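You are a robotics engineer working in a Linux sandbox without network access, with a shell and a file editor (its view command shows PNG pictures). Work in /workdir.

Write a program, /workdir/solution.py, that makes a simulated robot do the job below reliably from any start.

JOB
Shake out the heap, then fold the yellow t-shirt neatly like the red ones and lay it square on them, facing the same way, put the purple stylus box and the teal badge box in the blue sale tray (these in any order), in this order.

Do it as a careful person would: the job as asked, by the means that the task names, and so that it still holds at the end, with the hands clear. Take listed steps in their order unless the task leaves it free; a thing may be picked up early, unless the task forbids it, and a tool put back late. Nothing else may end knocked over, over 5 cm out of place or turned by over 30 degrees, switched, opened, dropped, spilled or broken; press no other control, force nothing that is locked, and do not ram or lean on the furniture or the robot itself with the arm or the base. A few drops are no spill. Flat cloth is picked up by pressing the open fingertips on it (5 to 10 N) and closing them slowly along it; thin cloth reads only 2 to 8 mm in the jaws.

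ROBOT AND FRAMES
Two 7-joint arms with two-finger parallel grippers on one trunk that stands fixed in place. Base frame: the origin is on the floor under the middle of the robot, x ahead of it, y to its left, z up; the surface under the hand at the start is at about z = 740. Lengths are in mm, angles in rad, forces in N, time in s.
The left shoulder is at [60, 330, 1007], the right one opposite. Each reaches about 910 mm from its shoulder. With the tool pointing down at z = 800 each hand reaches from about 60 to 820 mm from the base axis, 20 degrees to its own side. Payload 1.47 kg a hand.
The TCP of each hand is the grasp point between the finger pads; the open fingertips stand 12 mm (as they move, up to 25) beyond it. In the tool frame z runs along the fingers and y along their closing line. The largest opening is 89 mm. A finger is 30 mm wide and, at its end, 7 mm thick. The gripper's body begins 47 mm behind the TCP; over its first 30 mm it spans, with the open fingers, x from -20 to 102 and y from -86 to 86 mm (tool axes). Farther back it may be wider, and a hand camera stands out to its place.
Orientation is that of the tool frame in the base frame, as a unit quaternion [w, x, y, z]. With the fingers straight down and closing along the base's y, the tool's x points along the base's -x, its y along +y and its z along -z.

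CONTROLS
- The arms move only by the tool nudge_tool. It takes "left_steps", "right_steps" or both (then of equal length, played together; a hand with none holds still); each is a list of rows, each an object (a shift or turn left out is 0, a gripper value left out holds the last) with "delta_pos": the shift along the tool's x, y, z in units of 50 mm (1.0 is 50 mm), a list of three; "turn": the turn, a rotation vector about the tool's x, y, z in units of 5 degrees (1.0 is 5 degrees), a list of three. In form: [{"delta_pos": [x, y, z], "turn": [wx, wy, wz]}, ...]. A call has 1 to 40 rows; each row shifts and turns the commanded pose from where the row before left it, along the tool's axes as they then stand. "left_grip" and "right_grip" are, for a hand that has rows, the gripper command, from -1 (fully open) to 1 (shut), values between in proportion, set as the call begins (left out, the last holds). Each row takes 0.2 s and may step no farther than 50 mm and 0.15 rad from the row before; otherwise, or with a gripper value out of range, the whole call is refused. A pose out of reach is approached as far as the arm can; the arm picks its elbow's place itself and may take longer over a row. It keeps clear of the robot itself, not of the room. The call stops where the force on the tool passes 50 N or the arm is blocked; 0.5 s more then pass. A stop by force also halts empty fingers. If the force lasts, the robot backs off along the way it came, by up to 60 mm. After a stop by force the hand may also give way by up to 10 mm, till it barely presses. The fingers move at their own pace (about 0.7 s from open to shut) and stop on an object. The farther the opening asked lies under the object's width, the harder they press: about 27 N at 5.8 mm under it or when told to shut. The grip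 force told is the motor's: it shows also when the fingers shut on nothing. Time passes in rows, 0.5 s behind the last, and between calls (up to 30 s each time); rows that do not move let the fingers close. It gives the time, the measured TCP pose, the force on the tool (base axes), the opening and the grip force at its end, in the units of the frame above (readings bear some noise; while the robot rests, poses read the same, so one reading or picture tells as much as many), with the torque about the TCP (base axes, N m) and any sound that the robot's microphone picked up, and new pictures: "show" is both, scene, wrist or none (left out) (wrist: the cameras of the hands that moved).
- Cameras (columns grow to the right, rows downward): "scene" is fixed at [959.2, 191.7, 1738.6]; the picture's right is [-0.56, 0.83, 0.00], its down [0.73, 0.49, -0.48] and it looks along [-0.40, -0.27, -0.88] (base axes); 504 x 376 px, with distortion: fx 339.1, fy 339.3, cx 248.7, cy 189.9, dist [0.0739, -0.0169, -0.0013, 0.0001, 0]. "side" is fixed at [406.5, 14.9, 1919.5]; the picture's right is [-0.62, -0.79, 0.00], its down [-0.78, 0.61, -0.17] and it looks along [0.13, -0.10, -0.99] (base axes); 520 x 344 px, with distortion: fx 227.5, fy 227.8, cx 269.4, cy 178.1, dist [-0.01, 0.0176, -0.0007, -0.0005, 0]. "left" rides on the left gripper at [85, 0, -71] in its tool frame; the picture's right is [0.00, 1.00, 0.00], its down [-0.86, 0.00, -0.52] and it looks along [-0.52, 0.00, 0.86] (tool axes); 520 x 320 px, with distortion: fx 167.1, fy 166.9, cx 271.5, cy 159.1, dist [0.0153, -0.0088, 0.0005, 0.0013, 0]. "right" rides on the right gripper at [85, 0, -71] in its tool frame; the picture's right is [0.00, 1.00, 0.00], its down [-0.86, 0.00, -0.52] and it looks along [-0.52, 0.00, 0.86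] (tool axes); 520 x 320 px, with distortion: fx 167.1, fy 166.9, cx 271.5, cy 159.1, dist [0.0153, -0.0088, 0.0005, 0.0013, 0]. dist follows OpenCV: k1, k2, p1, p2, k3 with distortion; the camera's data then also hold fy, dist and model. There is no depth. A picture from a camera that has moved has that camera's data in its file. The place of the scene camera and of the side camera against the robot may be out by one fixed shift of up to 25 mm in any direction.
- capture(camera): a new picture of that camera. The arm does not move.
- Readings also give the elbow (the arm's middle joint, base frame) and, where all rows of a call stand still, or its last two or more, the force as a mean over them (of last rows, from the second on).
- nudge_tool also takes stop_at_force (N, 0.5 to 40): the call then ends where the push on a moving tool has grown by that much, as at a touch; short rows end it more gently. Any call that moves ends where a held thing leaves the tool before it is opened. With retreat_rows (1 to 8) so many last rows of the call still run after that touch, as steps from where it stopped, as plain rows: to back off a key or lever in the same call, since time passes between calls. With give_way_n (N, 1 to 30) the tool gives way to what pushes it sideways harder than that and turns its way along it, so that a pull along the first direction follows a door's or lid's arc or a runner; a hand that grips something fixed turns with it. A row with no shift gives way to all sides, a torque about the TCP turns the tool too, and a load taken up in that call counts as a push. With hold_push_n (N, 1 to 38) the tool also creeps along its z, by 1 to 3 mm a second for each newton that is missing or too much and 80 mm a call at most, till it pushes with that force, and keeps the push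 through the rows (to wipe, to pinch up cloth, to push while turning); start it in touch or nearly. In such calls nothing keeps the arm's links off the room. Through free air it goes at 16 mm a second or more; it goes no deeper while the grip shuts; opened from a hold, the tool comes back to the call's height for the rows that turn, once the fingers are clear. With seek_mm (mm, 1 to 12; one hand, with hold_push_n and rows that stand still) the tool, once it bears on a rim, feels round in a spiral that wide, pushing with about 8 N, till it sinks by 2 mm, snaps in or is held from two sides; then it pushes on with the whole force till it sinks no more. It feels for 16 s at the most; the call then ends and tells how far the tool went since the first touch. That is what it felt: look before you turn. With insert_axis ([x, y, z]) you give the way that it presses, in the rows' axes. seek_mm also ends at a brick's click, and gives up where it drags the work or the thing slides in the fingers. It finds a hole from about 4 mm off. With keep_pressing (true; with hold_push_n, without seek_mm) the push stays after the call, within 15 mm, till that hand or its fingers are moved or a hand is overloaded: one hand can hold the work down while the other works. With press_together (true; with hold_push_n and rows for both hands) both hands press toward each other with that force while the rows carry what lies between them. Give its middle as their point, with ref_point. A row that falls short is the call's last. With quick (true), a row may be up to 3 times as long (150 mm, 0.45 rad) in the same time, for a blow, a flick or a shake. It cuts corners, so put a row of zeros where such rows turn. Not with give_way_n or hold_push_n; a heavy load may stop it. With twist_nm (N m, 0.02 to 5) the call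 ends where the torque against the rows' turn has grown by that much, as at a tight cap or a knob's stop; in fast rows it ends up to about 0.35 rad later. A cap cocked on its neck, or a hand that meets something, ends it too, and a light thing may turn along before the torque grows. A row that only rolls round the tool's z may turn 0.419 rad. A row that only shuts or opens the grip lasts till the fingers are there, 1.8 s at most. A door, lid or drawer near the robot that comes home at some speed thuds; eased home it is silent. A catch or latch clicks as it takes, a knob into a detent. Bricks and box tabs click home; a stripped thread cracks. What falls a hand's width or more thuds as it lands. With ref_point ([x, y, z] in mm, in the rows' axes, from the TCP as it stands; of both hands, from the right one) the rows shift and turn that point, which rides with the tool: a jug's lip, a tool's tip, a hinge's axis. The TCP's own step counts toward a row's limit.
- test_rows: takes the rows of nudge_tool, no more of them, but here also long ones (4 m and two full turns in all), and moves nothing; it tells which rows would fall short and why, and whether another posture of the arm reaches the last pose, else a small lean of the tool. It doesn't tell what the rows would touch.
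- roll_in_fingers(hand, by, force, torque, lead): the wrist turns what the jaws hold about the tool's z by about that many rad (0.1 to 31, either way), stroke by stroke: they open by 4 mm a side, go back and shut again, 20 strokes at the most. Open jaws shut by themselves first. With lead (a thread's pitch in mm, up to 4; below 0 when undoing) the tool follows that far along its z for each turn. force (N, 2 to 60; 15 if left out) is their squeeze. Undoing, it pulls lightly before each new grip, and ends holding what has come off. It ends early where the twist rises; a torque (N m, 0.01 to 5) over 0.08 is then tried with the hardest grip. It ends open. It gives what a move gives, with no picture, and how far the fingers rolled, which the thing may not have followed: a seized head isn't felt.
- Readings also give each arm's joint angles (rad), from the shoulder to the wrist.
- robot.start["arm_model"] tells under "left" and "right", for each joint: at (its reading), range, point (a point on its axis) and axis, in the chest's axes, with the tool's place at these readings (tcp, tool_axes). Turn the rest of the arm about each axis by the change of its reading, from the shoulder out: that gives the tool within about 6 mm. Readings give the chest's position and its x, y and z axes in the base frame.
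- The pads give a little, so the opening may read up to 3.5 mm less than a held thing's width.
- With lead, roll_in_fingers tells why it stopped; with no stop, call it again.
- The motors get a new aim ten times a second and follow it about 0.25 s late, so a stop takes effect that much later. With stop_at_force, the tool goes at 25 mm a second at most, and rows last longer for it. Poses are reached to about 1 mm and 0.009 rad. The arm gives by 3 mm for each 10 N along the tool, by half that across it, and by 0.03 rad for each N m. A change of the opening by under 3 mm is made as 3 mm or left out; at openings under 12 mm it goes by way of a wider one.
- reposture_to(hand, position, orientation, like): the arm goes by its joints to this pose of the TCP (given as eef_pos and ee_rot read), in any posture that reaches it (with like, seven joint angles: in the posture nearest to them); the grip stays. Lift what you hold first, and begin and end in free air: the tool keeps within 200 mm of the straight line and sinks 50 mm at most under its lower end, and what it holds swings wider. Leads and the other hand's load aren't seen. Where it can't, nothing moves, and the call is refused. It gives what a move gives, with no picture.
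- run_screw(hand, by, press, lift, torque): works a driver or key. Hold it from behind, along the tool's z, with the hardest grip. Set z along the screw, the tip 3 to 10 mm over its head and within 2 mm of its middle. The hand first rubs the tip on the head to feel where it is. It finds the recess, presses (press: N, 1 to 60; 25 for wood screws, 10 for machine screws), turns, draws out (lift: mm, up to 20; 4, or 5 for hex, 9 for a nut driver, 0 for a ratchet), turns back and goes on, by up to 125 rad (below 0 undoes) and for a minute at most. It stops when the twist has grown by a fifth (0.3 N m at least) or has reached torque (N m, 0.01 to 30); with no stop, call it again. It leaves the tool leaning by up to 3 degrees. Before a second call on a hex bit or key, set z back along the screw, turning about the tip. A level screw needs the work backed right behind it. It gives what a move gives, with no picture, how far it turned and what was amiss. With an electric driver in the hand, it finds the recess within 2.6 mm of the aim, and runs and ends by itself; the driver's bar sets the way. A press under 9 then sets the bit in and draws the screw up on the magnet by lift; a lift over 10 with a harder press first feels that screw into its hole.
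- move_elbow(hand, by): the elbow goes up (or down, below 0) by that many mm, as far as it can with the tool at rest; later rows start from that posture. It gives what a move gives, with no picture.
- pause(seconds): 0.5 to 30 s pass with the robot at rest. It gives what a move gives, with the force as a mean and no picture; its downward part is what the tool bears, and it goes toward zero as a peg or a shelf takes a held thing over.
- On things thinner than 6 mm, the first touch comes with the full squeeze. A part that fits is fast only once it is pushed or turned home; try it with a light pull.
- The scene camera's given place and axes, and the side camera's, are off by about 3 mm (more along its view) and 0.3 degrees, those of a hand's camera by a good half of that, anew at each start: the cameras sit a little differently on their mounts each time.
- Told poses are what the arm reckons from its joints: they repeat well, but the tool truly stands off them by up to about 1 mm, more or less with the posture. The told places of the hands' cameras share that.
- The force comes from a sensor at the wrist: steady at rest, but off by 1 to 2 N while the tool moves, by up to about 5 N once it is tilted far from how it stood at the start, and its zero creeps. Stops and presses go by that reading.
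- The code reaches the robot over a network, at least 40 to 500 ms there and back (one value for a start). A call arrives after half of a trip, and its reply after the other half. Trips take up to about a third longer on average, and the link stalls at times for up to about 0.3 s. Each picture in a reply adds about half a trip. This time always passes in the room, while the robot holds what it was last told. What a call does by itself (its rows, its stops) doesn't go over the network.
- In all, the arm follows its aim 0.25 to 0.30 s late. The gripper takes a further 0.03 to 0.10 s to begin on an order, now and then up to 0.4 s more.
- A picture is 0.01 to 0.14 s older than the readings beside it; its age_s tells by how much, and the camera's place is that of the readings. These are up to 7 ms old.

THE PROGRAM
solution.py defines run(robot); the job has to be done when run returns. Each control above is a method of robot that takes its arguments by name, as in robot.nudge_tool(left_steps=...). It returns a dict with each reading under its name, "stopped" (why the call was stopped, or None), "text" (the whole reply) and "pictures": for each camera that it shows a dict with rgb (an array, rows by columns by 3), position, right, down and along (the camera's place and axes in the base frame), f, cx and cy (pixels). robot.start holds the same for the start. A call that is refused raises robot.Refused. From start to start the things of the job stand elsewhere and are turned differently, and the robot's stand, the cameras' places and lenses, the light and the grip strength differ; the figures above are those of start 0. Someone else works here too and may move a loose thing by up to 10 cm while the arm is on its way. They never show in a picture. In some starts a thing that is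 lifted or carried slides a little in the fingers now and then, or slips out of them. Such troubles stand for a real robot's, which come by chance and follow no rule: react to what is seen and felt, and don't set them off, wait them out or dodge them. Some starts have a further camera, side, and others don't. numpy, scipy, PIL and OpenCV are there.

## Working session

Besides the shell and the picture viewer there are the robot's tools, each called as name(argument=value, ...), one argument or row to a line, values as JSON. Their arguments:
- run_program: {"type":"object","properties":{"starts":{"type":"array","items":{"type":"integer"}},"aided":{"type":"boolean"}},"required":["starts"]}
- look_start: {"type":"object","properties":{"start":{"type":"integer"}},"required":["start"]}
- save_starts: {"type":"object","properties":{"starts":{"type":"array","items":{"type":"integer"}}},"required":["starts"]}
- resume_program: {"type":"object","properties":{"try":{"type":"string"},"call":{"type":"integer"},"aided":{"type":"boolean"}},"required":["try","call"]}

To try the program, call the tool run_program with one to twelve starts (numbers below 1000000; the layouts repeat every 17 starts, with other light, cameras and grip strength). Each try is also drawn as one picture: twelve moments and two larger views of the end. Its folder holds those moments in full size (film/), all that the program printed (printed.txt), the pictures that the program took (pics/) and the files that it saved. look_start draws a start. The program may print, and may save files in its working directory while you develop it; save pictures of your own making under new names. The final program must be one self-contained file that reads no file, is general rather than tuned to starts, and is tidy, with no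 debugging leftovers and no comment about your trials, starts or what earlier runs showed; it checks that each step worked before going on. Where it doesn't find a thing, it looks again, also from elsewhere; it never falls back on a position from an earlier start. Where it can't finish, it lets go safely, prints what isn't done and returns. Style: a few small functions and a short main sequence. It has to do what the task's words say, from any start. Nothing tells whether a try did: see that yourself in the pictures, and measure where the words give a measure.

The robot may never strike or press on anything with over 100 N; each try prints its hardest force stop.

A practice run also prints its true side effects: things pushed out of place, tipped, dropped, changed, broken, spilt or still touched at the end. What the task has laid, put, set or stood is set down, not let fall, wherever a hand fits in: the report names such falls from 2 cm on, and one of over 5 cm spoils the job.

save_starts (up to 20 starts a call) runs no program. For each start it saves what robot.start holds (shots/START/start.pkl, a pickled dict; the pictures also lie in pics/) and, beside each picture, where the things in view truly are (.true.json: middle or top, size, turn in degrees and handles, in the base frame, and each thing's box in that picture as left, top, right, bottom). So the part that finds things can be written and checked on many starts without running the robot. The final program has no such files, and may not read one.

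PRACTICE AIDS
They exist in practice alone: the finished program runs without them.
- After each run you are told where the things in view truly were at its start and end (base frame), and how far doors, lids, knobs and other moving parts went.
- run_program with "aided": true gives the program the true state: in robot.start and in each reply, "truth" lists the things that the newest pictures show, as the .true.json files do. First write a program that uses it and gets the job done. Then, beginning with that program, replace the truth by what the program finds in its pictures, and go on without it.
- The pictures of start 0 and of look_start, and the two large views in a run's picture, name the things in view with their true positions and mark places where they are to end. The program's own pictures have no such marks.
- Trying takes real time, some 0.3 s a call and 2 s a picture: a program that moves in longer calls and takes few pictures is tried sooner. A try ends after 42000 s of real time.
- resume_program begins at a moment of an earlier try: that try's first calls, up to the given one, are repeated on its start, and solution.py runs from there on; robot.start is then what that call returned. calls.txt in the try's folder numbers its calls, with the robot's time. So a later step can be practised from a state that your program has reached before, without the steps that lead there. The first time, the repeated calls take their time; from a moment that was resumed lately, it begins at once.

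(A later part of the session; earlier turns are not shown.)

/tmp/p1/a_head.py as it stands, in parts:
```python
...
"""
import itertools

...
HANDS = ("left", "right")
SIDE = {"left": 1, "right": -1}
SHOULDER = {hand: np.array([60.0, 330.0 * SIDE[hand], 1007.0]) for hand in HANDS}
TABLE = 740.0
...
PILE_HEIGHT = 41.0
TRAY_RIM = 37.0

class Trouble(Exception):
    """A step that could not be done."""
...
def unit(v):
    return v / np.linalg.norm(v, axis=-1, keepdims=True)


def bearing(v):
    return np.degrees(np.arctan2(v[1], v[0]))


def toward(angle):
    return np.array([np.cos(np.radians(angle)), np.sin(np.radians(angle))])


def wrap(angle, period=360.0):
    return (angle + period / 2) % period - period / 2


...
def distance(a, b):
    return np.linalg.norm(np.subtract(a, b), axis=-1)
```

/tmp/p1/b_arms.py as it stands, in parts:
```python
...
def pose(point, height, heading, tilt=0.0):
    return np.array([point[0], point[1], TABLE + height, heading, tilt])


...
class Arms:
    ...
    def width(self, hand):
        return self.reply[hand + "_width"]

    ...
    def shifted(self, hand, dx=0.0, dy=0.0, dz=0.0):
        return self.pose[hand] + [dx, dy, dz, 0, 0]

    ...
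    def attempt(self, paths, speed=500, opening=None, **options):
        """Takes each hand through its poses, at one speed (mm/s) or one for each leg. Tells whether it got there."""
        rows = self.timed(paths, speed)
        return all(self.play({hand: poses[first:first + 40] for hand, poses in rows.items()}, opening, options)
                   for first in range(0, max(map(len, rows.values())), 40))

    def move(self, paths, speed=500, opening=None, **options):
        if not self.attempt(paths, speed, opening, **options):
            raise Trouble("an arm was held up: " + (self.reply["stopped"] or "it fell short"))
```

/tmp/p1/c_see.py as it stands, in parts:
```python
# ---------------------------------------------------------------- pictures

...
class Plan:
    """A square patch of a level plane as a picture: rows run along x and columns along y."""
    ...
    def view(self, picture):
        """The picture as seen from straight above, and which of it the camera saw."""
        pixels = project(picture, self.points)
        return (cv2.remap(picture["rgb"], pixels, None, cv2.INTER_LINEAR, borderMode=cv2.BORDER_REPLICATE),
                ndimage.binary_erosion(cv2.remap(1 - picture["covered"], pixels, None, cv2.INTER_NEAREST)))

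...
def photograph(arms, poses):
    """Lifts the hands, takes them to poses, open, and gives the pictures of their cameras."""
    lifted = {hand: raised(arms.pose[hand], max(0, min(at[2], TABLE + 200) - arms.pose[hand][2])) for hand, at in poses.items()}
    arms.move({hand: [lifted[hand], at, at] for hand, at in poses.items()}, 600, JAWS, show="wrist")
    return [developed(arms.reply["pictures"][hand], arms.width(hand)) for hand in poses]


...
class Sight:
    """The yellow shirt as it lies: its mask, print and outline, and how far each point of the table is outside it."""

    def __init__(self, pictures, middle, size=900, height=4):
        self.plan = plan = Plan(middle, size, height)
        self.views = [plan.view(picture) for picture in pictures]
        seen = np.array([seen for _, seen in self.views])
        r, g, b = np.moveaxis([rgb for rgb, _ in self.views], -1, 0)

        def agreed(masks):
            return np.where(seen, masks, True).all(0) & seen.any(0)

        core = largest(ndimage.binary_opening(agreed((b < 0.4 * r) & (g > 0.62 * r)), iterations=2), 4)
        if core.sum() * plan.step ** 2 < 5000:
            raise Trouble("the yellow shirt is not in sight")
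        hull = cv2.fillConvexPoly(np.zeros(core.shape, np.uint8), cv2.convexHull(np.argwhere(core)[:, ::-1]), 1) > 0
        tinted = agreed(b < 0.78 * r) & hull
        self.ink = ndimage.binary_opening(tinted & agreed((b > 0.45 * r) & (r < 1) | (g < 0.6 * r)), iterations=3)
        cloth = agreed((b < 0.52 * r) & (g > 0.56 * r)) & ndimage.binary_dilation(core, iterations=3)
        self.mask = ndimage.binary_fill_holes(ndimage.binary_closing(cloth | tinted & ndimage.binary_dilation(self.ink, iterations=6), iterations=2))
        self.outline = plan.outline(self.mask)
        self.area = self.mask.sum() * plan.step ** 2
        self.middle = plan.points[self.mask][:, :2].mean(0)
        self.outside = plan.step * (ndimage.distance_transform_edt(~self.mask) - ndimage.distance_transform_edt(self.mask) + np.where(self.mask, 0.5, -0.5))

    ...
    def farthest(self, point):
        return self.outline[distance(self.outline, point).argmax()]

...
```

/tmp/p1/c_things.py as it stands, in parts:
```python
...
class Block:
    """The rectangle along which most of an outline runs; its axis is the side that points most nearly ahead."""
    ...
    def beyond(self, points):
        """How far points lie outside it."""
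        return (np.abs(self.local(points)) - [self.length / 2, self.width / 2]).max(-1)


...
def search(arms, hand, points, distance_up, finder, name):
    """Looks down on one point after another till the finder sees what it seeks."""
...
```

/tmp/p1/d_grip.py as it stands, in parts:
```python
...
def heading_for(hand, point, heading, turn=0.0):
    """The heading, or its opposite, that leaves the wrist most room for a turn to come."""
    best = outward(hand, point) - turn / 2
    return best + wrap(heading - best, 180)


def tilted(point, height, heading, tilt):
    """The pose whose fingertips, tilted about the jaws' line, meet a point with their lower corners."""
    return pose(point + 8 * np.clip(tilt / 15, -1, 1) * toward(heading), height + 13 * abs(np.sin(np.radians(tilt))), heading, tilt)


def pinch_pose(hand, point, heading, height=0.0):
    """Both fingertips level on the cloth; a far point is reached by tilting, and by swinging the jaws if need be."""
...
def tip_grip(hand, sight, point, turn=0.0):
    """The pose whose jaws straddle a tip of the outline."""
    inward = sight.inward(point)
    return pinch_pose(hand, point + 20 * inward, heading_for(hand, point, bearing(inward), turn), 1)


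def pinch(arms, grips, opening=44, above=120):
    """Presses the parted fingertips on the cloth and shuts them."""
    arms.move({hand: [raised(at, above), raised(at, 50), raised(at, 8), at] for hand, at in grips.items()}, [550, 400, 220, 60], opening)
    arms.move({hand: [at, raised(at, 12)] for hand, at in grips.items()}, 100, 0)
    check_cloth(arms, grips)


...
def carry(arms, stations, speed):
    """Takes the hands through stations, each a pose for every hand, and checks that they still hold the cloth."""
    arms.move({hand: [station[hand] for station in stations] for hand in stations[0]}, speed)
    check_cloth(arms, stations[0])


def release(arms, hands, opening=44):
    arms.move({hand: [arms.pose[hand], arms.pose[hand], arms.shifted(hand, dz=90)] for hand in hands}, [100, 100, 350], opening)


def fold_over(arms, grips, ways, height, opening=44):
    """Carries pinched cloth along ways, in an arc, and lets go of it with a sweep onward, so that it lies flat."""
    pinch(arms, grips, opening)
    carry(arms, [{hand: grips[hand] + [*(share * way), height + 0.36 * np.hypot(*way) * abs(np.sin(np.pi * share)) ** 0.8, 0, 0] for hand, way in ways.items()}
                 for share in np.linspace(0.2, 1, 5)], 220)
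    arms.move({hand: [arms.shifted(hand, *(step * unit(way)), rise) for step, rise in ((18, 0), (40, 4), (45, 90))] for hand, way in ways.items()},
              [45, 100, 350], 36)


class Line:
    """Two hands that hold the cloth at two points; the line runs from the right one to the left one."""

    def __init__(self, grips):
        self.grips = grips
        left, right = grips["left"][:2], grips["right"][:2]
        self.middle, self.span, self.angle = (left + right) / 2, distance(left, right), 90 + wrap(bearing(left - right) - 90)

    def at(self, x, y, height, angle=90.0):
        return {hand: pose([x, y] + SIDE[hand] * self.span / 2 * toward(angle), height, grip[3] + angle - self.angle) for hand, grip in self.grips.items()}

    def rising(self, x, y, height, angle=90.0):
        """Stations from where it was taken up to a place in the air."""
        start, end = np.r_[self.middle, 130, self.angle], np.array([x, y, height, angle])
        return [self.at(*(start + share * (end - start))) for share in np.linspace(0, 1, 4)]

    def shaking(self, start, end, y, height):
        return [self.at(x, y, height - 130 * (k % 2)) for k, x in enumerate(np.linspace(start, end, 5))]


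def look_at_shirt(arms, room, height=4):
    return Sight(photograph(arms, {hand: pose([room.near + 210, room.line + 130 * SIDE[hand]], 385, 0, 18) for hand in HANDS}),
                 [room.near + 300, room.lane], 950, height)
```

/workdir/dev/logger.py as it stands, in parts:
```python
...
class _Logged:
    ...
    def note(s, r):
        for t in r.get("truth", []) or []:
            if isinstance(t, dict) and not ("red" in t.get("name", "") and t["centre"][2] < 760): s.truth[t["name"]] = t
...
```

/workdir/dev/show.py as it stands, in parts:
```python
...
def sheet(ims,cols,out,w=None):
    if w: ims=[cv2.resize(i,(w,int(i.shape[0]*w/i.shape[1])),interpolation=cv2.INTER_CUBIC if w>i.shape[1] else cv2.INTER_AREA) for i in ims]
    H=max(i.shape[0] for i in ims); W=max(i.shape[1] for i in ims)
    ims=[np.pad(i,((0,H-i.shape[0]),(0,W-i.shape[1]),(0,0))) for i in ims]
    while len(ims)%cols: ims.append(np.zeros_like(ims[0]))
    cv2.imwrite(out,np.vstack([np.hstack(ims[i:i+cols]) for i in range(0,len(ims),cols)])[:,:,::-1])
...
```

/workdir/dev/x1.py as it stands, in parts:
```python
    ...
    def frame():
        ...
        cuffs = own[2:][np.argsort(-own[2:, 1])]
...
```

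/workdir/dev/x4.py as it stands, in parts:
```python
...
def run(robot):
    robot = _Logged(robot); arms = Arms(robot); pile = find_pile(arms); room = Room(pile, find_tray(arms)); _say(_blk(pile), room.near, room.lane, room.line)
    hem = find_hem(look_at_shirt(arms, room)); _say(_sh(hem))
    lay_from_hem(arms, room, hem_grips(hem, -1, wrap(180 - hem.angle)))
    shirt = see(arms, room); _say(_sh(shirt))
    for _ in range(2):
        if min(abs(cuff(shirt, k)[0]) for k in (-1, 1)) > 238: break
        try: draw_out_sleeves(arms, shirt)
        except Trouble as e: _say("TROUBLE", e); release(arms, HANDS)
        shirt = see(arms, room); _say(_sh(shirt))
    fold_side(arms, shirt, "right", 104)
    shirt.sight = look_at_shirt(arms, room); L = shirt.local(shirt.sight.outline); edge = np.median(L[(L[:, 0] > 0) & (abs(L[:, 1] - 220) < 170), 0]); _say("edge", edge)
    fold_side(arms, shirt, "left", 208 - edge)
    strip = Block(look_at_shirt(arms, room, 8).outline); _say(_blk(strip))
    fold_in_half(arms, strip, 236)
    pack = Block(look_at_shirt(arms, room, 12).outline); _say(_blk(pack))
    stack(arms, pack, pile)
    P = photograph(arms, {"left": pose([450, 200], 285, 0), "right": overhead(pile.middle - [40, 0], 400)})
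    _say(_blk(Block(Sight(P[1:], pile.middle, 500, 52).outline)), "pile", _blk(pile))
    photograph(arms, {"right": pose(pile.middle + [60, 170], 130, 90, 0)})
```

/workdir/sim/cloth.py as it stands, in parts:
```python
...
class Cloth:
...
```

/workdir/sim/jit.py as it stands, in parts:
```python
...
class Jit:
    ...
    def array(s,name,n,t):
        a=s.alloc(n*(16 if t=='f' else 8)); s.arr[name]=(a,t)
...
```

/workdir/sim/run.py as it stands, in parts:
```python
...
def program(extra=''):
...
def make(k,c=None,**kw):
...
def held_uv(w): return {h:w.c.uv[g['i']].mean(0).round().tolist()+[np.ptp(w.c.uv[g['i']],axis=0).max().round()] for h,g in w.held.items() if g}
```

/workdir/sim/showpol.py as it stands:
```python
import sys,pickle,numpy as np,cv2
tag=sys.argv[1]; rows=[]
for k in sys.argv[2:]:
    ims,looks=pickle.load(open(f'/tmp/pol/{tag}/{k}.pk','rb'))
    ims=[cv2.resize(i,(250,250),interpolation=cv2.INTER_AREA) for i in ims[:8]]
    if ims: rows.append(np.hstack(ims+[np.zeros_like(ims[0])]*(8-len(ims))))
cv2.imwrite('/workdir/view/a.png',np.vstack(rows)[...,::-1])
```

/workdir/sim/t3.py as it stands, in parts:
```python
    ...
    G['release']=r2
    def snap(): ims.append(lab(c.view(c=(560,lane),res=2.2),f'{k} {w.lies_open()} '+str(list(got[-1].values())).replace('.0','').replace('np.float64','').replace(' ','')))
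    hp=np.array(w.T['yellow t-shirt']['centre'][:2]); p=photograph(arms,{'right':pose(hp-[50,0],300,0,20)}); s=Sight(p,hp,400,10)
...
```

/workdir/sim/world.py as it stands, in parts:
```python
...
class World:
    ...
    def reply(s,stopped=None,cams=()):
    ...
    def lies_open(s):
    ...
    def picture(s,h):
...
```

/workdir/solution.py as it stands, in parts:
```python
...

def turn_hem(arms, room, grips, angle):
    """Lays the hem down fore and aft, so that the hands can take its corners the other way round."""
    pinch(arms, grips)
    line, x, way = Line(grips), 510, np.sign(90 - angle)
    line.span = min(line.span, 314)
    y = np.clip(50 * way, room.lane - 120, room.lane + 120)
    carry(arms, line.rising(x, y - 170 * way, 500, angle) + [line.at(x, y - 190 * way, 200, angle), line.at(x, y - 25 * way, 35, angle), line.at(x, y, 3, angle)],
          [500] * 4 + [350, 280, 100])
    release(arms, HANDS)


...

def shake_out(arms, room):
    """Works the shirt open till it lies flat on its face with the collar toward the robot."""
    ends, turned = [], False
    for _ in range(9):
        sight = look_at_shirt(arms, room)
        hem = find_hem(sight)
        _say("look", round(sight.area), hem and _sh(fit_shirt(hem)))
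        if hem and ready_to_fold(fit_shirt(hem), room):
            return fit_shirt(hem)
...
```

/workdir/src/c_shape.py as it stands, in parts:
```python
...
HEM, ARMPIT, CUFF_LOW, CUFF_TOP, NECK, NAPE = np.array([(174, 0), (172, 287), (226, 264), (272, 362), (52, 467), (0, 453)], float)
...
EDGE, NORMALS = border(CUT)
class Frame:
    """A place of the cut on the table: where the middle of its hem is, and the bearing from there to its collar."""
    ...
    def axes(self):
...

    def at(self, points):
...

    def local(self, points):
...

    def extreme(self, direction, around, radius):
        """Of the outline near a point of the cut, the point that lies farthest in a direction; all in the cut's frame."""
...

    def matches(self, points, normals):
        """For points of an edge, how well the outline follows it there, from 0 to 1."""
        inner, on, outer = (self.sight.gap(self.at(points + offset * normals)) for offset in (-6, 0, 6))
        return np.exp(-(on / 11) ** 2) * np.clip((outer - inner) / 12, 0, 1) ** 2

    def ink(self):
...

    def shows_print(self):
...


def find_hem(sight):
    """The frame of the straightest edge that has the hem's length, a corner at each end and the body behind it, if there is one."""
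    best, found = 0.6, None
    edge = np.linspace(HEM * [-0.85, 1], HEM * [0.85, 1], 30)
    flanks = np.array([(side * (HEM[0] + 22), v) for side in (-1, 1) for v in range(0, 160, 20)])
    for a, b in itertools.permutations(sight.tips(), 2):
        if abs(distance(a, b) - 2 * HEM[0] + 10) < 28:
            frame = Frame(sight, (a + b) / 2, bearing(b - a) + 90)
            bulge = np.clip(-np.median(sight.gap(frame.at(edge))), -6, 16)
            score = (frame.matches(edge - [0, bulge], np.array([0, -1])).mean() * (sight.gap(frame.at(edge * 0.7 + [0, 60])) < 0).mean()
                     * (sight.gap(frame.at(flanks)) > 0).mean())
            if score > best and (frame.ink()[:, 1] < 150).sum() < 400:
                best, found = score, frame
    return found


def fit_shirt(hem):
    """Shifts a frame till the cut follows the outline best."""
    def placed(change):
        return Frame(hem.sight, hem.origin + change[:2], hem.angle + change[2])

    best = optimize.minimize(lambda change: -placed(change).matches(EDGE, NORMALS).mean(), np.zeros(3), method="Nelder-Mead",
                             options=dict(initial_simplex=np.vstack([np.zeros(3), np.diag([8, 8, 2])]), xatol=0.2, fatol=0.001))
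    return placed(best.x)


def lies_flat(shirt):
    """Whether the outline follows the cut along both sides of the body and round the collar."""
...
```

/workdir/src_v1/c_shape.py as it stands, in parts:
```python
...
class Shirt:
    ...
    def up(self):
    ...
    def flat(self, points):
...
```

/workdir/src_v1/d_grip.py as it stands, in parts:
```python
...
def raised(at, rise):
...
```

View /workdir/view/a.png

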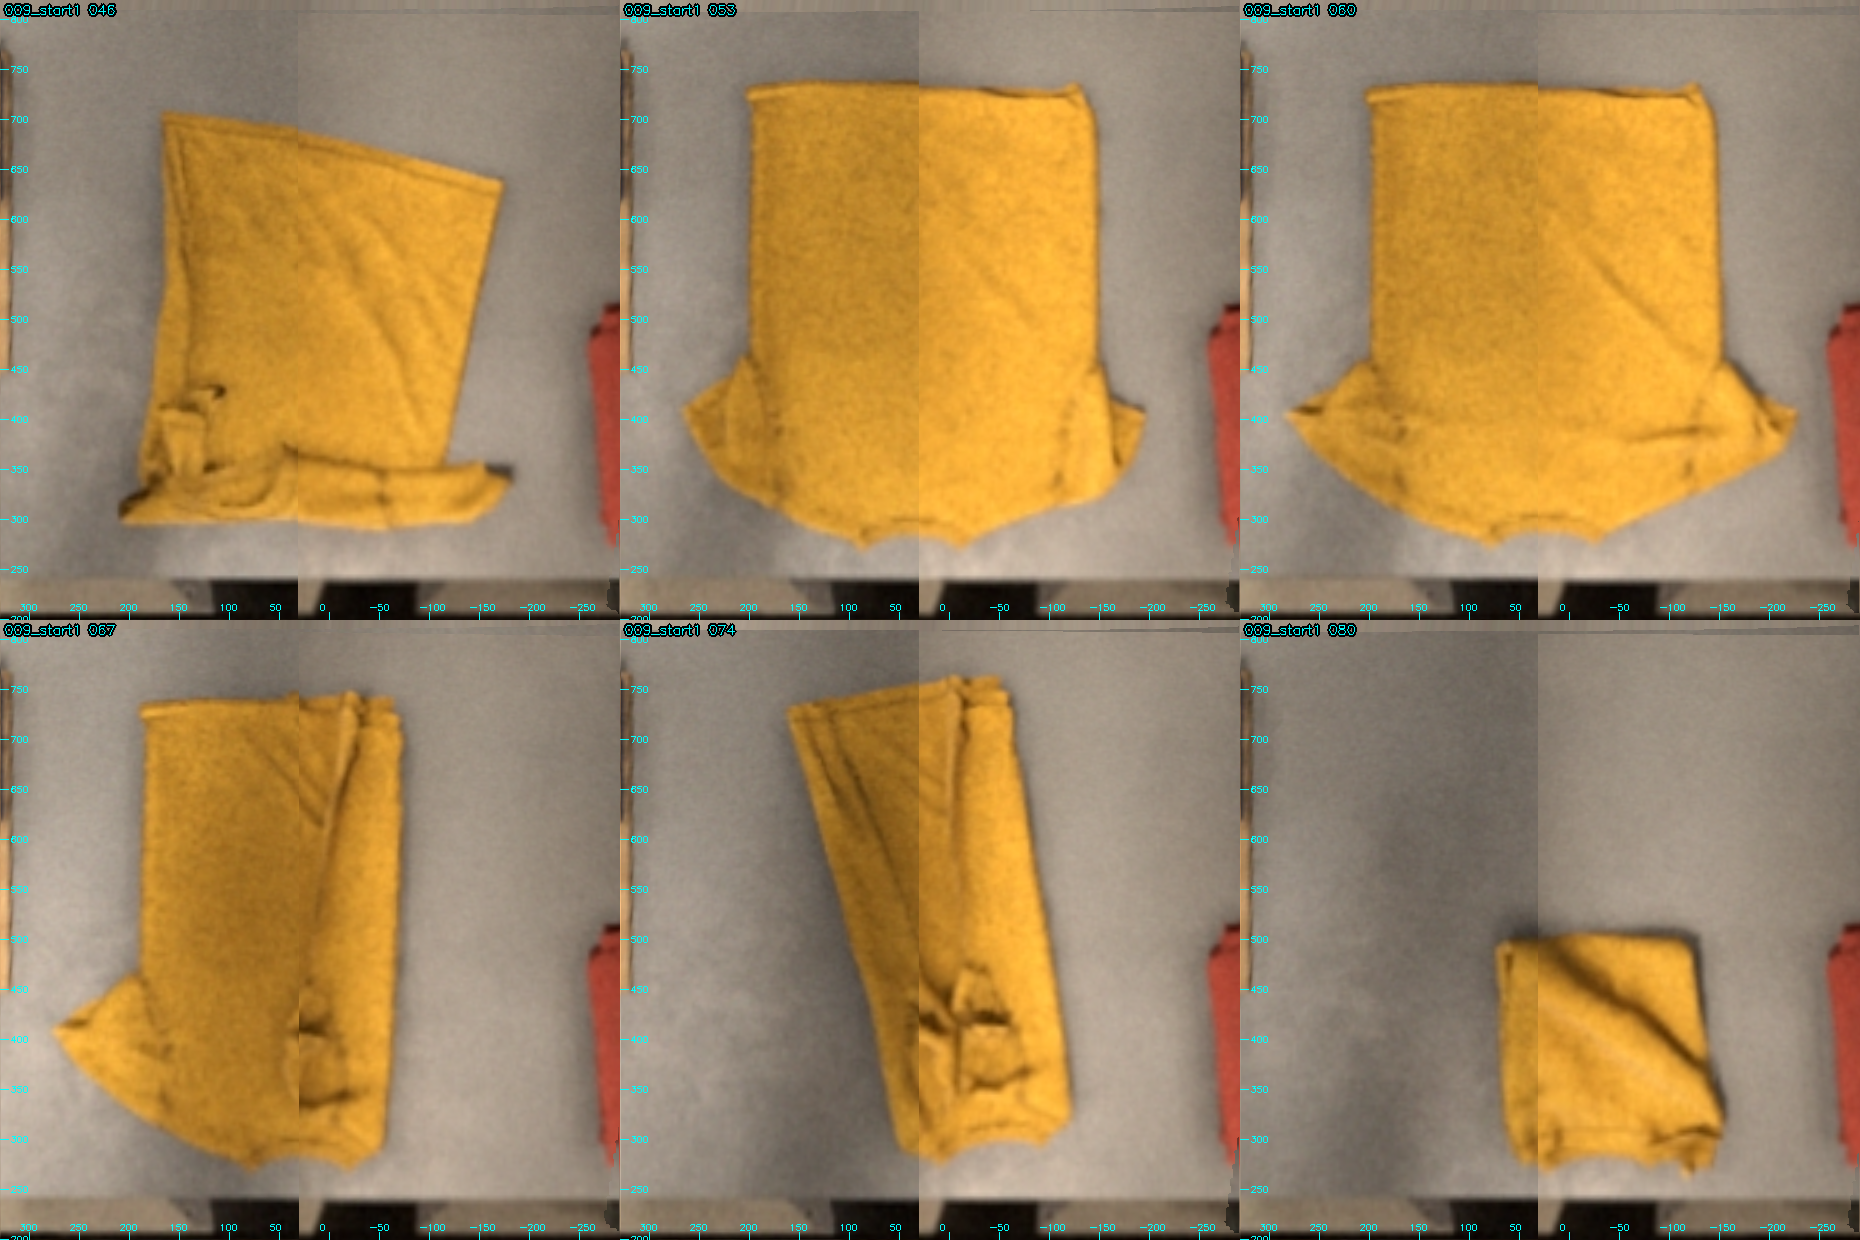

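```bash
cd /workdir; rm -rf src_v2; cp -r src src_v2; python3 - <<'E'
import re
def sub(f,a,b):
    s=open(f).read(); assert a in s,(f,a); open(f,'w').write(s.replace(a,b))
# Sight: no raising, knows whether it is whole
sub('src/c_see.py','''    def __init__(self, pictures, middle, size=900, height=4):
        self.plan = plan = Plan(middle, size, height)
        self.views = [plan.view(picture) for picture in pictures]
        seen = np.array([seen for _, seen in self.views])
        r, g, b = np.moveaxis([rgb for rgb, _ in self.views], -1, 0)
''','''    def __init__(self, pictures, middle, size, height):
        self.plan = plan = Plan(middle, size, height)
        self.views = [plan.view(picture) for picture in pictures]
        seen = np.array([seen for _, seen in self.views])
        r, g, b = np.moveaxis([rgb for rgb, _ in self.views], -1, 0)
''')
sub('src/c_see.py','''        self.area = self.mask.sum() * plan.step ** 2
''','''        self.area = self.mask.sum() * plan.step ** 2
        self.hidden = plan.step * (ndimage.binary_dilation(self.mask, iterations=2) & ~seen.any(0)).sum() / 2
''')
sub('src/c_shape.py','''            if score > best and (frame.ink()[:, 1] < 150).sum() < 400:''','''            u, v = frame.ink().T
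            if score > best and ((v < 180) | (np.abs(u) > 130) & (v < 260)).sum() < 300:''')
sub('src/c_shape.py','''def fit_shirt(hem):
    """Shifts a frame till the cut follows the outline best."""
    def placed(change):
        return Frame(hem.sight, hem.origin + change[:2], hem.angle + change[2])

    best = optimize.minimize(lambda change: -placed(change).matches(EDGE, NORMALS).mean(),''','''def fit_shirt(guess, part=slice(None)):
    """Shifts a frame till the cut, or a part of its edge, follows the outline best."""
    def placed(change):
        return Frame(guess.sight, guess.origin + change[:2], guess.angle + change[2])

    best = optimize.minimize(lambda change: -placed(change).matches(EDGE[part], NORMALS[part]).mean(),''')
sub('src/c_shape.py','''    def matches(self, points, normals):''','''    def flank(self, side, low, high):
        """How far from the middle line the outline runs on one side, between two levels of the cut."""
        u, v = (self.local(self.sight.outline) * [side, 1]).T
        return np.median(u[(u > 0) & (v > low) & (v < high)])

    def matches(self, points, normals):''')
s=open('src/d_grip.py').read()
a=s.index('def fold_over'); b=s.index('class Line')
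s=s[:a]+'''def fold_over(arms, grips, ways, opening=44):
    """Carries pinched cloth along ways (x, y, rise) in an arc, and lets go of it with a sweep onward, so that it lies flat."""
    pinch(arms, grips, opening)
    carry(arms, [{hand: grips[hand] + [share * x, share * y, rise + 0.36 * np.hypot(x, y) * abs(np.sin(np.pi * share)) ** 0.8, 0, 0]
                  for hand, (x, y, rise) in ways.items()} for share in np.linspace(0.2, 1, 5)], 220)
    arms.move({hand: [arms.shifted(hand, *(step * unit(way[:2])), rise) for step, rise in ((18, 0), (36, 5), (42, 90))] for hand, way in ways.items()},
              [45, 100, 350], 36)


'''+s[b:s.index('def look_at_shirt')]
s=s.replace('point + 20 * inward','point + 16 * inward')
open('src/d_grip.py','w').write(s.rstrip()+'\n')
E
cat > src/d_open.py <<'E'


# ---------------------------------------------------------------- shaking out

class Room:
    """The free lane of the table between the pile and the tray: its near end, its middle and the line to fold on."""

    def __init__(self, pile, tray):
        self.pile = pile
        self.near = pile.middle[0] - pile.length / 2 - 32
        self.lane = (pile.middle[1] + tray.middle[1]) / 2 + 10
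        self.line = np.clip(0, pile.middle[1] + 395, tray.middle[1] - 295)

    def aside(self, hand):
        """A pose that leaves the lane to the other hand."""
        return pose([400, np.clip(self.lane + 470 * SIDE[hand], -480, 520)], 330, 0)


def look_at_lane(arms, room, height=4):
    pictures = photograph(arms, {hand: pose([room.near + 210, room.line + 130 * SIDE[hand]], 385, 0, 18) for hand in HANDS})
    return Sight(pictures, [room.near + 300, room.lane], 1000, height)


def find_shirt(arms, room):
    """A sight of the whole shirt: from over the lane, or else from over one part of the table after another."""
    def whole(picture):
        with contextlib.suppress(Trouble):
            sight = Sight([picture], picture["position"], 1000, 8)
            return sight if sight.hidden < 30 else None

    with contextlib.suppress(Trouble):
        sight = look_at_lane(arms, room)
        if sight.hidden < 60 and abs(sight.middle[1] - room.lane) < 260:
            return sight
    arms.move({"left": room.aside("left")})
    points = [(680, room.lane - 420), (700, room.lane - 250), (620, room.lane - 560), (650, room.lane), (420, room.lane - 300), (400, room.lane)]
    return search(arms, "right", points, 480, whole, "yellow shirt")


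def best_tip(sight, room, scores):
    """The point of the outline with the best score, of those that the right hand can take."""
    free = (distance(sight.outline, SHOULDER["right"][:2]) < 800) & (room.pile.beyond(sight.outline) > 35)
    if not free.any():
        raise Trouble("the shirt lies out of reach")
    return sight.outline[free][scores[free].argmax()]


def trail(arms, room, grip):
    """The right hand lifts the shirt by one point, shakes it and trails it across the table. Gives the point's new place."""
    start, end = np.array([[room.near + 370, room.lane - 360], [room.near + 240, room.lane + 220]])
    arms.move({"left": room.aside("left")})
    pinch(arms, {"right": grip}, above=170)
    heading = np.clip(grip[3], -45, 110)
    top = pose(start + [0, 40], 640, heading)
    low = raised(top, -140)
    poses = [raised(grip, 200), low, top, low, top, low, top, pose(start, 560, heading), pose(start + 0.85 * (end - start), 70, heading), pose(end, 14, heading)]
    carry(arms, [{"right": at} for at in poses], [400, 600] + [720] * 5 + [200, 420, 220])
    release(arms, ["right"])
    return end


def spread(arms, room, sight, points):
    """Lifts the shirt by two tips, pulls it taut, shakes it and lays it toward the robot. Gives the tips' new places and the taut length."""
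    right, left = sorted(points, key=lambda point: point[1])
    turn = wrap(90 - bearing(left - right))
    grips = {"left": tip_grip("left", sight, left, turn), "right": tip_grip("right", sight, right, turn)}
    pinch(arms, grips)
    line, x, y = Line(grips), room.near + 330, room.lane
    carry(arms, line.rising(x, y, 500), 550)
    line.span = 620
    arms.attempt(line.at(x, y, 500), 25, stop_at_force=2.5)
    taut = distance(arms.tip("left"), arms.tip("right"))
    line.span = taut - 22
    stations = line.shaking(x, x + 160, y, 540) + [line.at(x + 170, y, 450)]
    line.span = min(taut - 32, 490)
    carry(arms, stations + [line.at(x - 205, y, 55), line.at(x - 265, y, 8)], [700] * 5 + [110, 330, 200])
    release(arms, HANDS)
    return [arms.pose[hand][:2] for hand in HANDS], taut


def next_pair(sight, ends, taut):
    """After a spread: the corner that hung lowest, and the held end that makes a hem with it, or else the farther one."""
    tips = np.vstack([sight.tips(), sight.outline[sight.outline[:, 0].argmax()] - [12, 0]])
    low = tips[tips[:, 0].argmax()]
    near, far = sorted((sight.farthest(2 * sight.middle - end) for end in ends), key=lambda end: distance(end, low))
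    return low, near if taut < 525 and 280 < distance(near, low) < 365 else far


def hem_grips(hem, way, turn):
    """Grips just inside the hem's corners; way is the side of the cut that the left hand takes."""
    grips = {}
    for hand in HANDS:
        side = way * SIDE[hand]
        point = hem.at(hem.extreme([side, -1], HEM * side, 35) + [-19 * side, 6])
        grips[hand] = pinch_pose(hand, point, heading_for(hand, point, hem.angle + 90, turn), 0)
    return grips


def lay_from_hem(arms, room, grips):
    """Shakes the shirt by its hem and lays it away from the robot."""
    pinch(arms, grips)
    line, x, y = Line(grips), room.near, room.line
    stations = line.rising(x + 200, y, 520)
    line.span = min(line.span + 22, 318)
    stations += line.shaking(x + 170, x - 10, y, 590) + [line.at(x - 15, y, 505), line.at(x + 42, y, 420), line.at(x + 430, y, 40)]
    line.span -= 5
    carry(arms, stations + [line.at(x + 462, y, 10), line.at(x + 462, y, 3)], [550] * 4 + [700] * 5 + [110, 200, 280, 150, 50])
    release(arms, HANDS)


def turn_hem(arms, room, grips, angle):
    """Lays the hem down fore and aft, so that the hands can take its corners the other way round."""
    pinch(arms, grips)
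    line, x, way = Line(grips), 510, np.sign(90 - angle)
    line.span = min(line.span, 314)
    y = np.clip(50 * way, room.lane - 120, room.lane + 120)
    carry(arms, line.rising(x, y - 170 * way, 500, angle) + [line.at(x, y - 190 * way, 200, angle), line.at(x, y - 25 * way, 35, angle), line.at(x, y, 3, angle)],
          [500] * 4 + [350, 280, 100])
    release(arms, HANDS)


def work_from_hem(arms, room, hem, face_down):
    """Lays the shirt out face down by its hem; where the hands would have to cross for that, it only turns it and says so."""
    way = -1 if face_down else 1
    turn = wrap(90 - 90 * way - hem.angle)
    if abs(turn) < 115:
        lay_from_hem(arms, room, hem_grips(hem, way, turn))
        return False
    angle = 0 if turn > 0 else 180
    turn_hem(arms, room, hem_grips(hem, -way, wrap(turn + 180) + angle - 90), angle)
    return True


def ready_to_fold(shirt, room):
    placed = abs(wrap(shirt.angle - 180)) < 10 and distance(shirt.at(NECK * [0, 1]), [room.near + 15, room.line]) < 50
    return placed and lies_flat(shirt) and not shirt.shows_print()


def shake_out(arms, room):
    """Works the shirt open till it lies flat on its face with the collar toward the robot.

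    What hangs lowest is a corner, so one hand goes from lowest tip to lowest tip till the shirt trails at full length.
    Two hands then spread it by such corners till its hem shows.
    """
    ends, taut, by_hem, spreads, turned = [], 0, 0, 0, False
    for _ in range(16):
        sight = find_shirt(arms, room)
        hem = find_hem(sight)
        if hem and ready_to_fold(fit_shirt(hem), room):
            return fit_shirt(hem)
        try:
            if hem and by_hem < 4:
                by_hem, ends = by_hem + 1, []
                turned = work_from_hem(arms, room, hem, turned or not hem.shows_print())
                continue
            by_hem, turned = 0, False
            start = ends[0] if ends else sight.middle + [25, 0]
            low = best_tip(sight, room, distance(sight.outline, start))
            if len(ends) == 2 and spreads < 4:
                spreads, (ends, taut) = spreads + 1, spread(arms, room, sight, next_pair(sight, ends, taut))
            elif len(ends) == 1 and distance(low, start) > 430:
                spreads, (ends, taut) = 1, spread(arms, room, sight, (low, sight.farthest(low)))
            else:
                ends = [trail(arms, room, tip_grip("right", sight, low))]
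        except Trouble:
            ends = ends if lay_down(arms, room) else []
    raise Trouble("the shirt could not be spread out flat")


def lay_down(arms, room):
    """Lets go of the cloth; a hand that has lifted it brings it down in the lane first. Tells whether the cloth stayed where it was."""
    lifted = [hand for hand in HANDS if 0.8 < arms.width(hand) < 20 and arms.pose[hand][2] > TABLE + 90]
    for hand in set(HANDS) - set(lifted):
        arms.attempt({hand: [arms.pose[hand]] * 2 + [arms.shifted(hand, dz=max(0, TABLE + 200 - arms.pose[hand][2]))]}, [100, 100, 300], 60)
        if lifted:
            arms.attempt({hand: room.aside(hand)}, 300)
    if lifted:
        spots = {hand: [room.near + 250, room.lane + 120 * SIDE[hand]] for hand in lifted}
        arms.attempt({hand: [pose(np.add(spot, [120, 0]), arms.pose[hand][2] - TABLE, arms.pose[hand][3]), pose(spot, 40, arms.pose[hand][3])]
                      for hand, spot in spots.items()}, 300)
        arms.attempt({hand: [arms.pose[hand]] * 2 + [arms.shifted(hand, dz=150)] for hand in lifted}, [100, 100, 300], 60)
    return not lifted
E
cat > src/e_fold.py <<'E'


# ---------------------------------------------------------------- folding and stacking

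def side_of(hand):
    """The side of the cut that lies toward a hand when the collar is toward the robot."""
    return -SIDE[hand]


def cuff(shirt, side):
    """The outermost point of a sleeve, as (out from the middle line, up from the hem)."""
    return shirt.extreme([side, 0], [230 * side, 330], 110) * [side, 1]


def draw_out_sleeves(arms, shirt, hands):
    """Pinches cuffs and draws them outward till the sleeves lie straight."""
    grips, ends = {}, {}
    for hand in hands:
        side = side_of(hand)
        outline, tip = shirt.local(shirt.sight.outline) * [side, 1], cuff(shirt, side)
        u, v = outline[(outline[:, 0] > tip[0] - 12) & (distance(outline, tip) < 110)].mean(0)
        heading = wrap(shirt.angle - 180) + 90 * SIDE[hand]
        grips[hand] = pose(shirt.at([side * (u - 4), v]), 0.5, heading)
        ends[hand] = pose(shirt.at([side * max(u - 4, 243), np.clip(v, 300, 345)]), 10, heading)
    pinch(arms, grips, 40)
    carry(arms, [{hand: raised(at, 8) for hand, at in ends.items()}, {hand: raised(at, -6) for hand, at in ends.items()}], [110, 70])
    release(arms, hands, 40)


def fold_side(arms, shirt, far, crease):
    """Folds one side onto the back along a line of the cut: one hand takes the hem's corner, the other the sleeve."""
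    near, side, ahead = HANDS[far == "left"], side_of(far), wrap(shirt.angle - 180)
    level = shirt.extreme([side, -2], HEM * side, 45)[1]
    corner = np.array([shirt.flank(side, level + 25, level + 70) - 6, level + 22])
    u, v = cuff(shirt, side)
    sleeve = np.array([min(u - 16, 222), np.clip(v, 330, 362)])
    grips = {far: pinch_pose(far, shirt.at(corner * [side, 1]), ahead), near: tilted(shirt.at(sleeve * [side, 1]), 0.5, ahead + 45 * SIDE[far], 20)}
    inward = -side * shirt.axes[0]
    fold_over(arms, grips, {far: np.r_[(2 * (corner[0] - crease) - 10) * inward, 9], near: np.r_[(2 * (sleeve[0] - crease) - 68) * inward, 14]})


def fold_in_half(arms, sight, strip):
    """Folds the hem end over onto the collar end."""
    outline, grips = strip.local(sight.outline), {}
    for hand in HANDS:
        inset = (strip.width / 2 - 30) * SIDE[hand]
        end = np.median(outline[(outline[:, 0] > 0) & (np.abs(outline[:, 1] - inset) < 15), 0])
        grips[hand] = pinch_pose(hand, strip.at(end - 7, inset), strip.angle + 90 * SIDE[hand], 1)
    way = -(2 * (strip.length - FOLDED_LENGTH) - 60) * toward(strip.angle)
    fold_over(arms, grips, {hand: np.r_[way, 17] for hand in HANDS}, 50)


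def fold(arms, room, shirt):
    """Folds the shirt that lies on its face: both sides, then in half. Gives the block that it then makes."""
    if min(cuff(shirt, side)[0] for side in (-1, 1)) < 240:
        draw_out_sleeves(arms, shirt, HANDS)
        shirt = fit_shirt(Frame(look_at_lane(arms, room), shirt.origin, shirt.angle))
    fold_side(arms, shirt, "right", FOLDED_WIDTH / 2)
    shirt = fit_shirt(Frame(look_at_lane(arms, room), shirt.origin, shirt.angle), EDGE[:, 0] < 60)
    fold_side(arms, shirt, "left", np.clip(FOLDED_WIDTH - shirt.flank(1, 250, 420), 94, 114))
    sight = look_at_lane(arms, room, 8)
    fold_in_half(arms, sight, Block(sight.outline))
    return Block(look_at_lane(arms, room, 12).outline)


def stack(arms, pack, pile):
    """Lifts the folded shirt by its far edge and rolls it down onto the pile, toward the robot, which turns it face up."""
    inset, hang = pack.width / 2 - 28, pack.length

    def station(block, ahead, height):
        return {hand: tilted(block.at(ahead, inset * SIDE[hand]), height, block.angle - 90, 20 * (hand == "left")) for hand in HANDS}

    pinch(arms, station(pack, hang / 2 - 10, 3), 60)
    top = PILE_HEIGHT + hang + 30
    carry(arms, [station(pack, hang / 2 - 60, 125), station(pack, hang / 2 - 150, hang + 10), station(pack, hang / 2 - 150, top)]
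          + [station(pile, hang / 2 + 14, top)] * 3, [220, 250, 250, 300, 300, 300])
    carry(arms, [station(pile, hang / 2 + 14 - hang * back, PILE_HEIGHT + hang * up) for back, up in ((0.02, 0.97), (0.40, 0.68), (0.73, 0.33))]
          + [station(pile, 21 - hang / 2, PILE_HEIGHT + 14)], [120, 170, 170, 130])
    release(arms, HANDS, 56)
E
sed -i 's/^import itertools/import contextlib\nimport itertools/; s/^TRAY_RIM = 37.0/TRAY_RIM = 37.0\nFOLDED_WIDTH, FOLDED_LENGTH = 208.0, 230.0/' src/a_head.py
cat > sim/t7.py <<'E'
from run import *
import traceback
G={}; exec(''.join(open(f).read() for f in sorted(glob.glob(sys.argv[3]+'/?_*.py')))+open('/workdir/dev/logger.py').read(),G); tag=os.path.basename(sys.argv[3])
c=Cloth(kb=float(os.environ.get('KB',0.0015)),drag=0.002,ndamp=0.5,seam=0.5,mu=0.45,muc=0.4); os.makedirs(f'/tmp/pol/{tag}',exist_ok=True)
for k in range(int(sys.argv[1]),int(sys.argv[2])):
    w=make(k,c,verbose=False); ims=[]; log=[]; looks=[]; G['_say']=lambda *a:log.append(' '.join(map(str,a))); t=time.time()
    F={n:G.setdefault('o_'+n,G[n]) for n in('find_shirt','release','spread','lay_from_hem','turn_hem','trail','lay_down')}; note=['']
    def look(*a,**kw):
        s=F['find_shirt'](*a,**kw); ims.append(lab(c.view(c=(560,w.lane-50),res=2.6,half=400),f'{k} {w.lies_open()} '+note[0])); looks.append((dict(w.reply(None,H)['pictures']),c.x.copy(),{h:w.p[h] for h in H},note[0])); return s
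    def rel(*a,**kw): note[0]+=str(list(held_uv(w).values())).replace('.0','').replace(' ',''); F['release'](*a,**kw)
    def wrapf(n):
        def f(*a,**kw): note[0]=n[:5:2]; log.append('>> '+n[:5:2]+' '+(str(sys.exc_info()[1]) if n=='lay_down' else '')); r=F[n](*a,**kw); log.append('   '+note[0]+' '+(str(round(r[1])) if n=='spread' else '')); return r
        return f
    G.update(find_shirt=look,release=rel,**{n:wrapf(n) for n in list(F)[2:]})
    try:
        arms=G['Arms'](w); room=G['Room'](G['find_pile'](arms),G['find_tray'](arms)); G['shake_out'](arms,room); res='ok'
    except G['Trouble'] as e: res=str(e)
    except Exception: res=traceback.format_exc()
    open(f'/tmp/pol/{tag}/{k}.txt','w').write('\n'.join(log+w.warn)+'\n'); pickle.dump((ims,looks),open(f'/tmp/pol/{tag}/{k}.pk','wb'))
    print(k,res,len(ims),round(w.awake),round(time.time()-t),' '.join(l[3:6] for l in log if l[:2]=='>>'),flush=True)
E
export OMP_NUM_THREADS=1 OPENBLAS_NUM_THREADS=1; rm -rf /tmp/p2; cp -r src /tmp/p2; (timeout 560 python3 sim/t7.py 0 4 /tmp/p2 > /tmp/o1.txt 2>&1 &  timeout 560 python3 sim/t7.py 4 9 /tmp/p2 > /tmp/o2.txt 2>&1; wait); cat /tmp/o1.txt /tmp/o2.txt
```

```text
0 the shirt could not be spread out flat 16 234 474 tal tal tal tal tal tal tal tal tal tal tal tal tal tal tal tal
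4 the pile of red shirts is not in sight 0 0 1 
5 the shirt could not be spread out flat 16 207 341 tal tal tal sra sra sra sra tal tal tal tal tal tal sra sra sra
```

```bash
cd /workdir; sed -i 's/ims\[:8\]/ims[:16]/; s/rows.append(np.hstack(ims+\[np.zeros_like(ims\[0\])\]\*(8-len(ims))))/rows.extend(np.hstack((ims+[np.zeros_like(ims[0])]*16)[i:i+8]) for i in range(0,len(ims),8))/' sim/showpol.py; python3 sim/showpol.py p2 0 5; cat /tmp/pol/p2/5.txt | cut -c1-150; cat /tmp/pol/p2/4.txt; python3 - <<'E'
import sys; sys.path[:0]=['/workdir/dev','/workdir/sim']; from run import *
G=program(); w=make(4,None); arms=G['Arms'](w); print(w.pile, w.xe, w.T['yellow t-shirt']['centre'])
ims=[]
for p in G['half_of_table']('right')[:3]:
    P=G['photograph'](arms,{'right':G['overhead'](p,440)})[0]; ims.append(np.clip(P['rgb']*150,0,255).astype(np.uint8)); print(G['find_block'](P,G['red'],41,(100,400)))
sheet(ims,3,'/workdir/view/b.png')
E
```

```text
>> tal 
   tal[[-118,405,np.float64(74)]] 
>> tal 
   tal[[111,7,np.float64(132)]] 
>> tal 
   tal[[-252,349,np.float64(46)]] 
>> sra 
   sra[[-239,343,np.float64(61)],[121,19,np.float64(66)]] 491
>> sra 
   sra[[226,338,np.float64(79)],[120,10,np.float64(110)]] 359
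>> sra 
   sra[[-245,340,np.float64(62)],[81,20,np.float64(88)]] 466
>> sra 
   sra[[166,364,np.float64(82)],[104,33,np.float64(88)]] 327
>> tal 
   tal[[-96,14,np.float64(88)]] 
>> tal 
   tal[[234,326,np.float64(102)]] 
>> tal 
   tal[[-126,20,np.float64(110)]] 
>> tal 
   tal[[212,326,np.float64(109)]] 
>> tal 
   tal[[-242,326,np.float64(76)]] 
>> tal 
   tal[[150,11,np.float64(44)]] 
>> sra 
   sra[[144,22,np.float64(66)],[-179,385,np.float64(69)]] 494
>> sra 
   sra[[149,36,np.float64(66)],[40,447,np.float64(52)]] 431
>> sra 
   sra[[154,24,np.float64(44)],[-255,350,np.float64(46)]] 551

[ 341. -504.] 198.0 [675.0, -559.0, 775.0]
None
None
None
```

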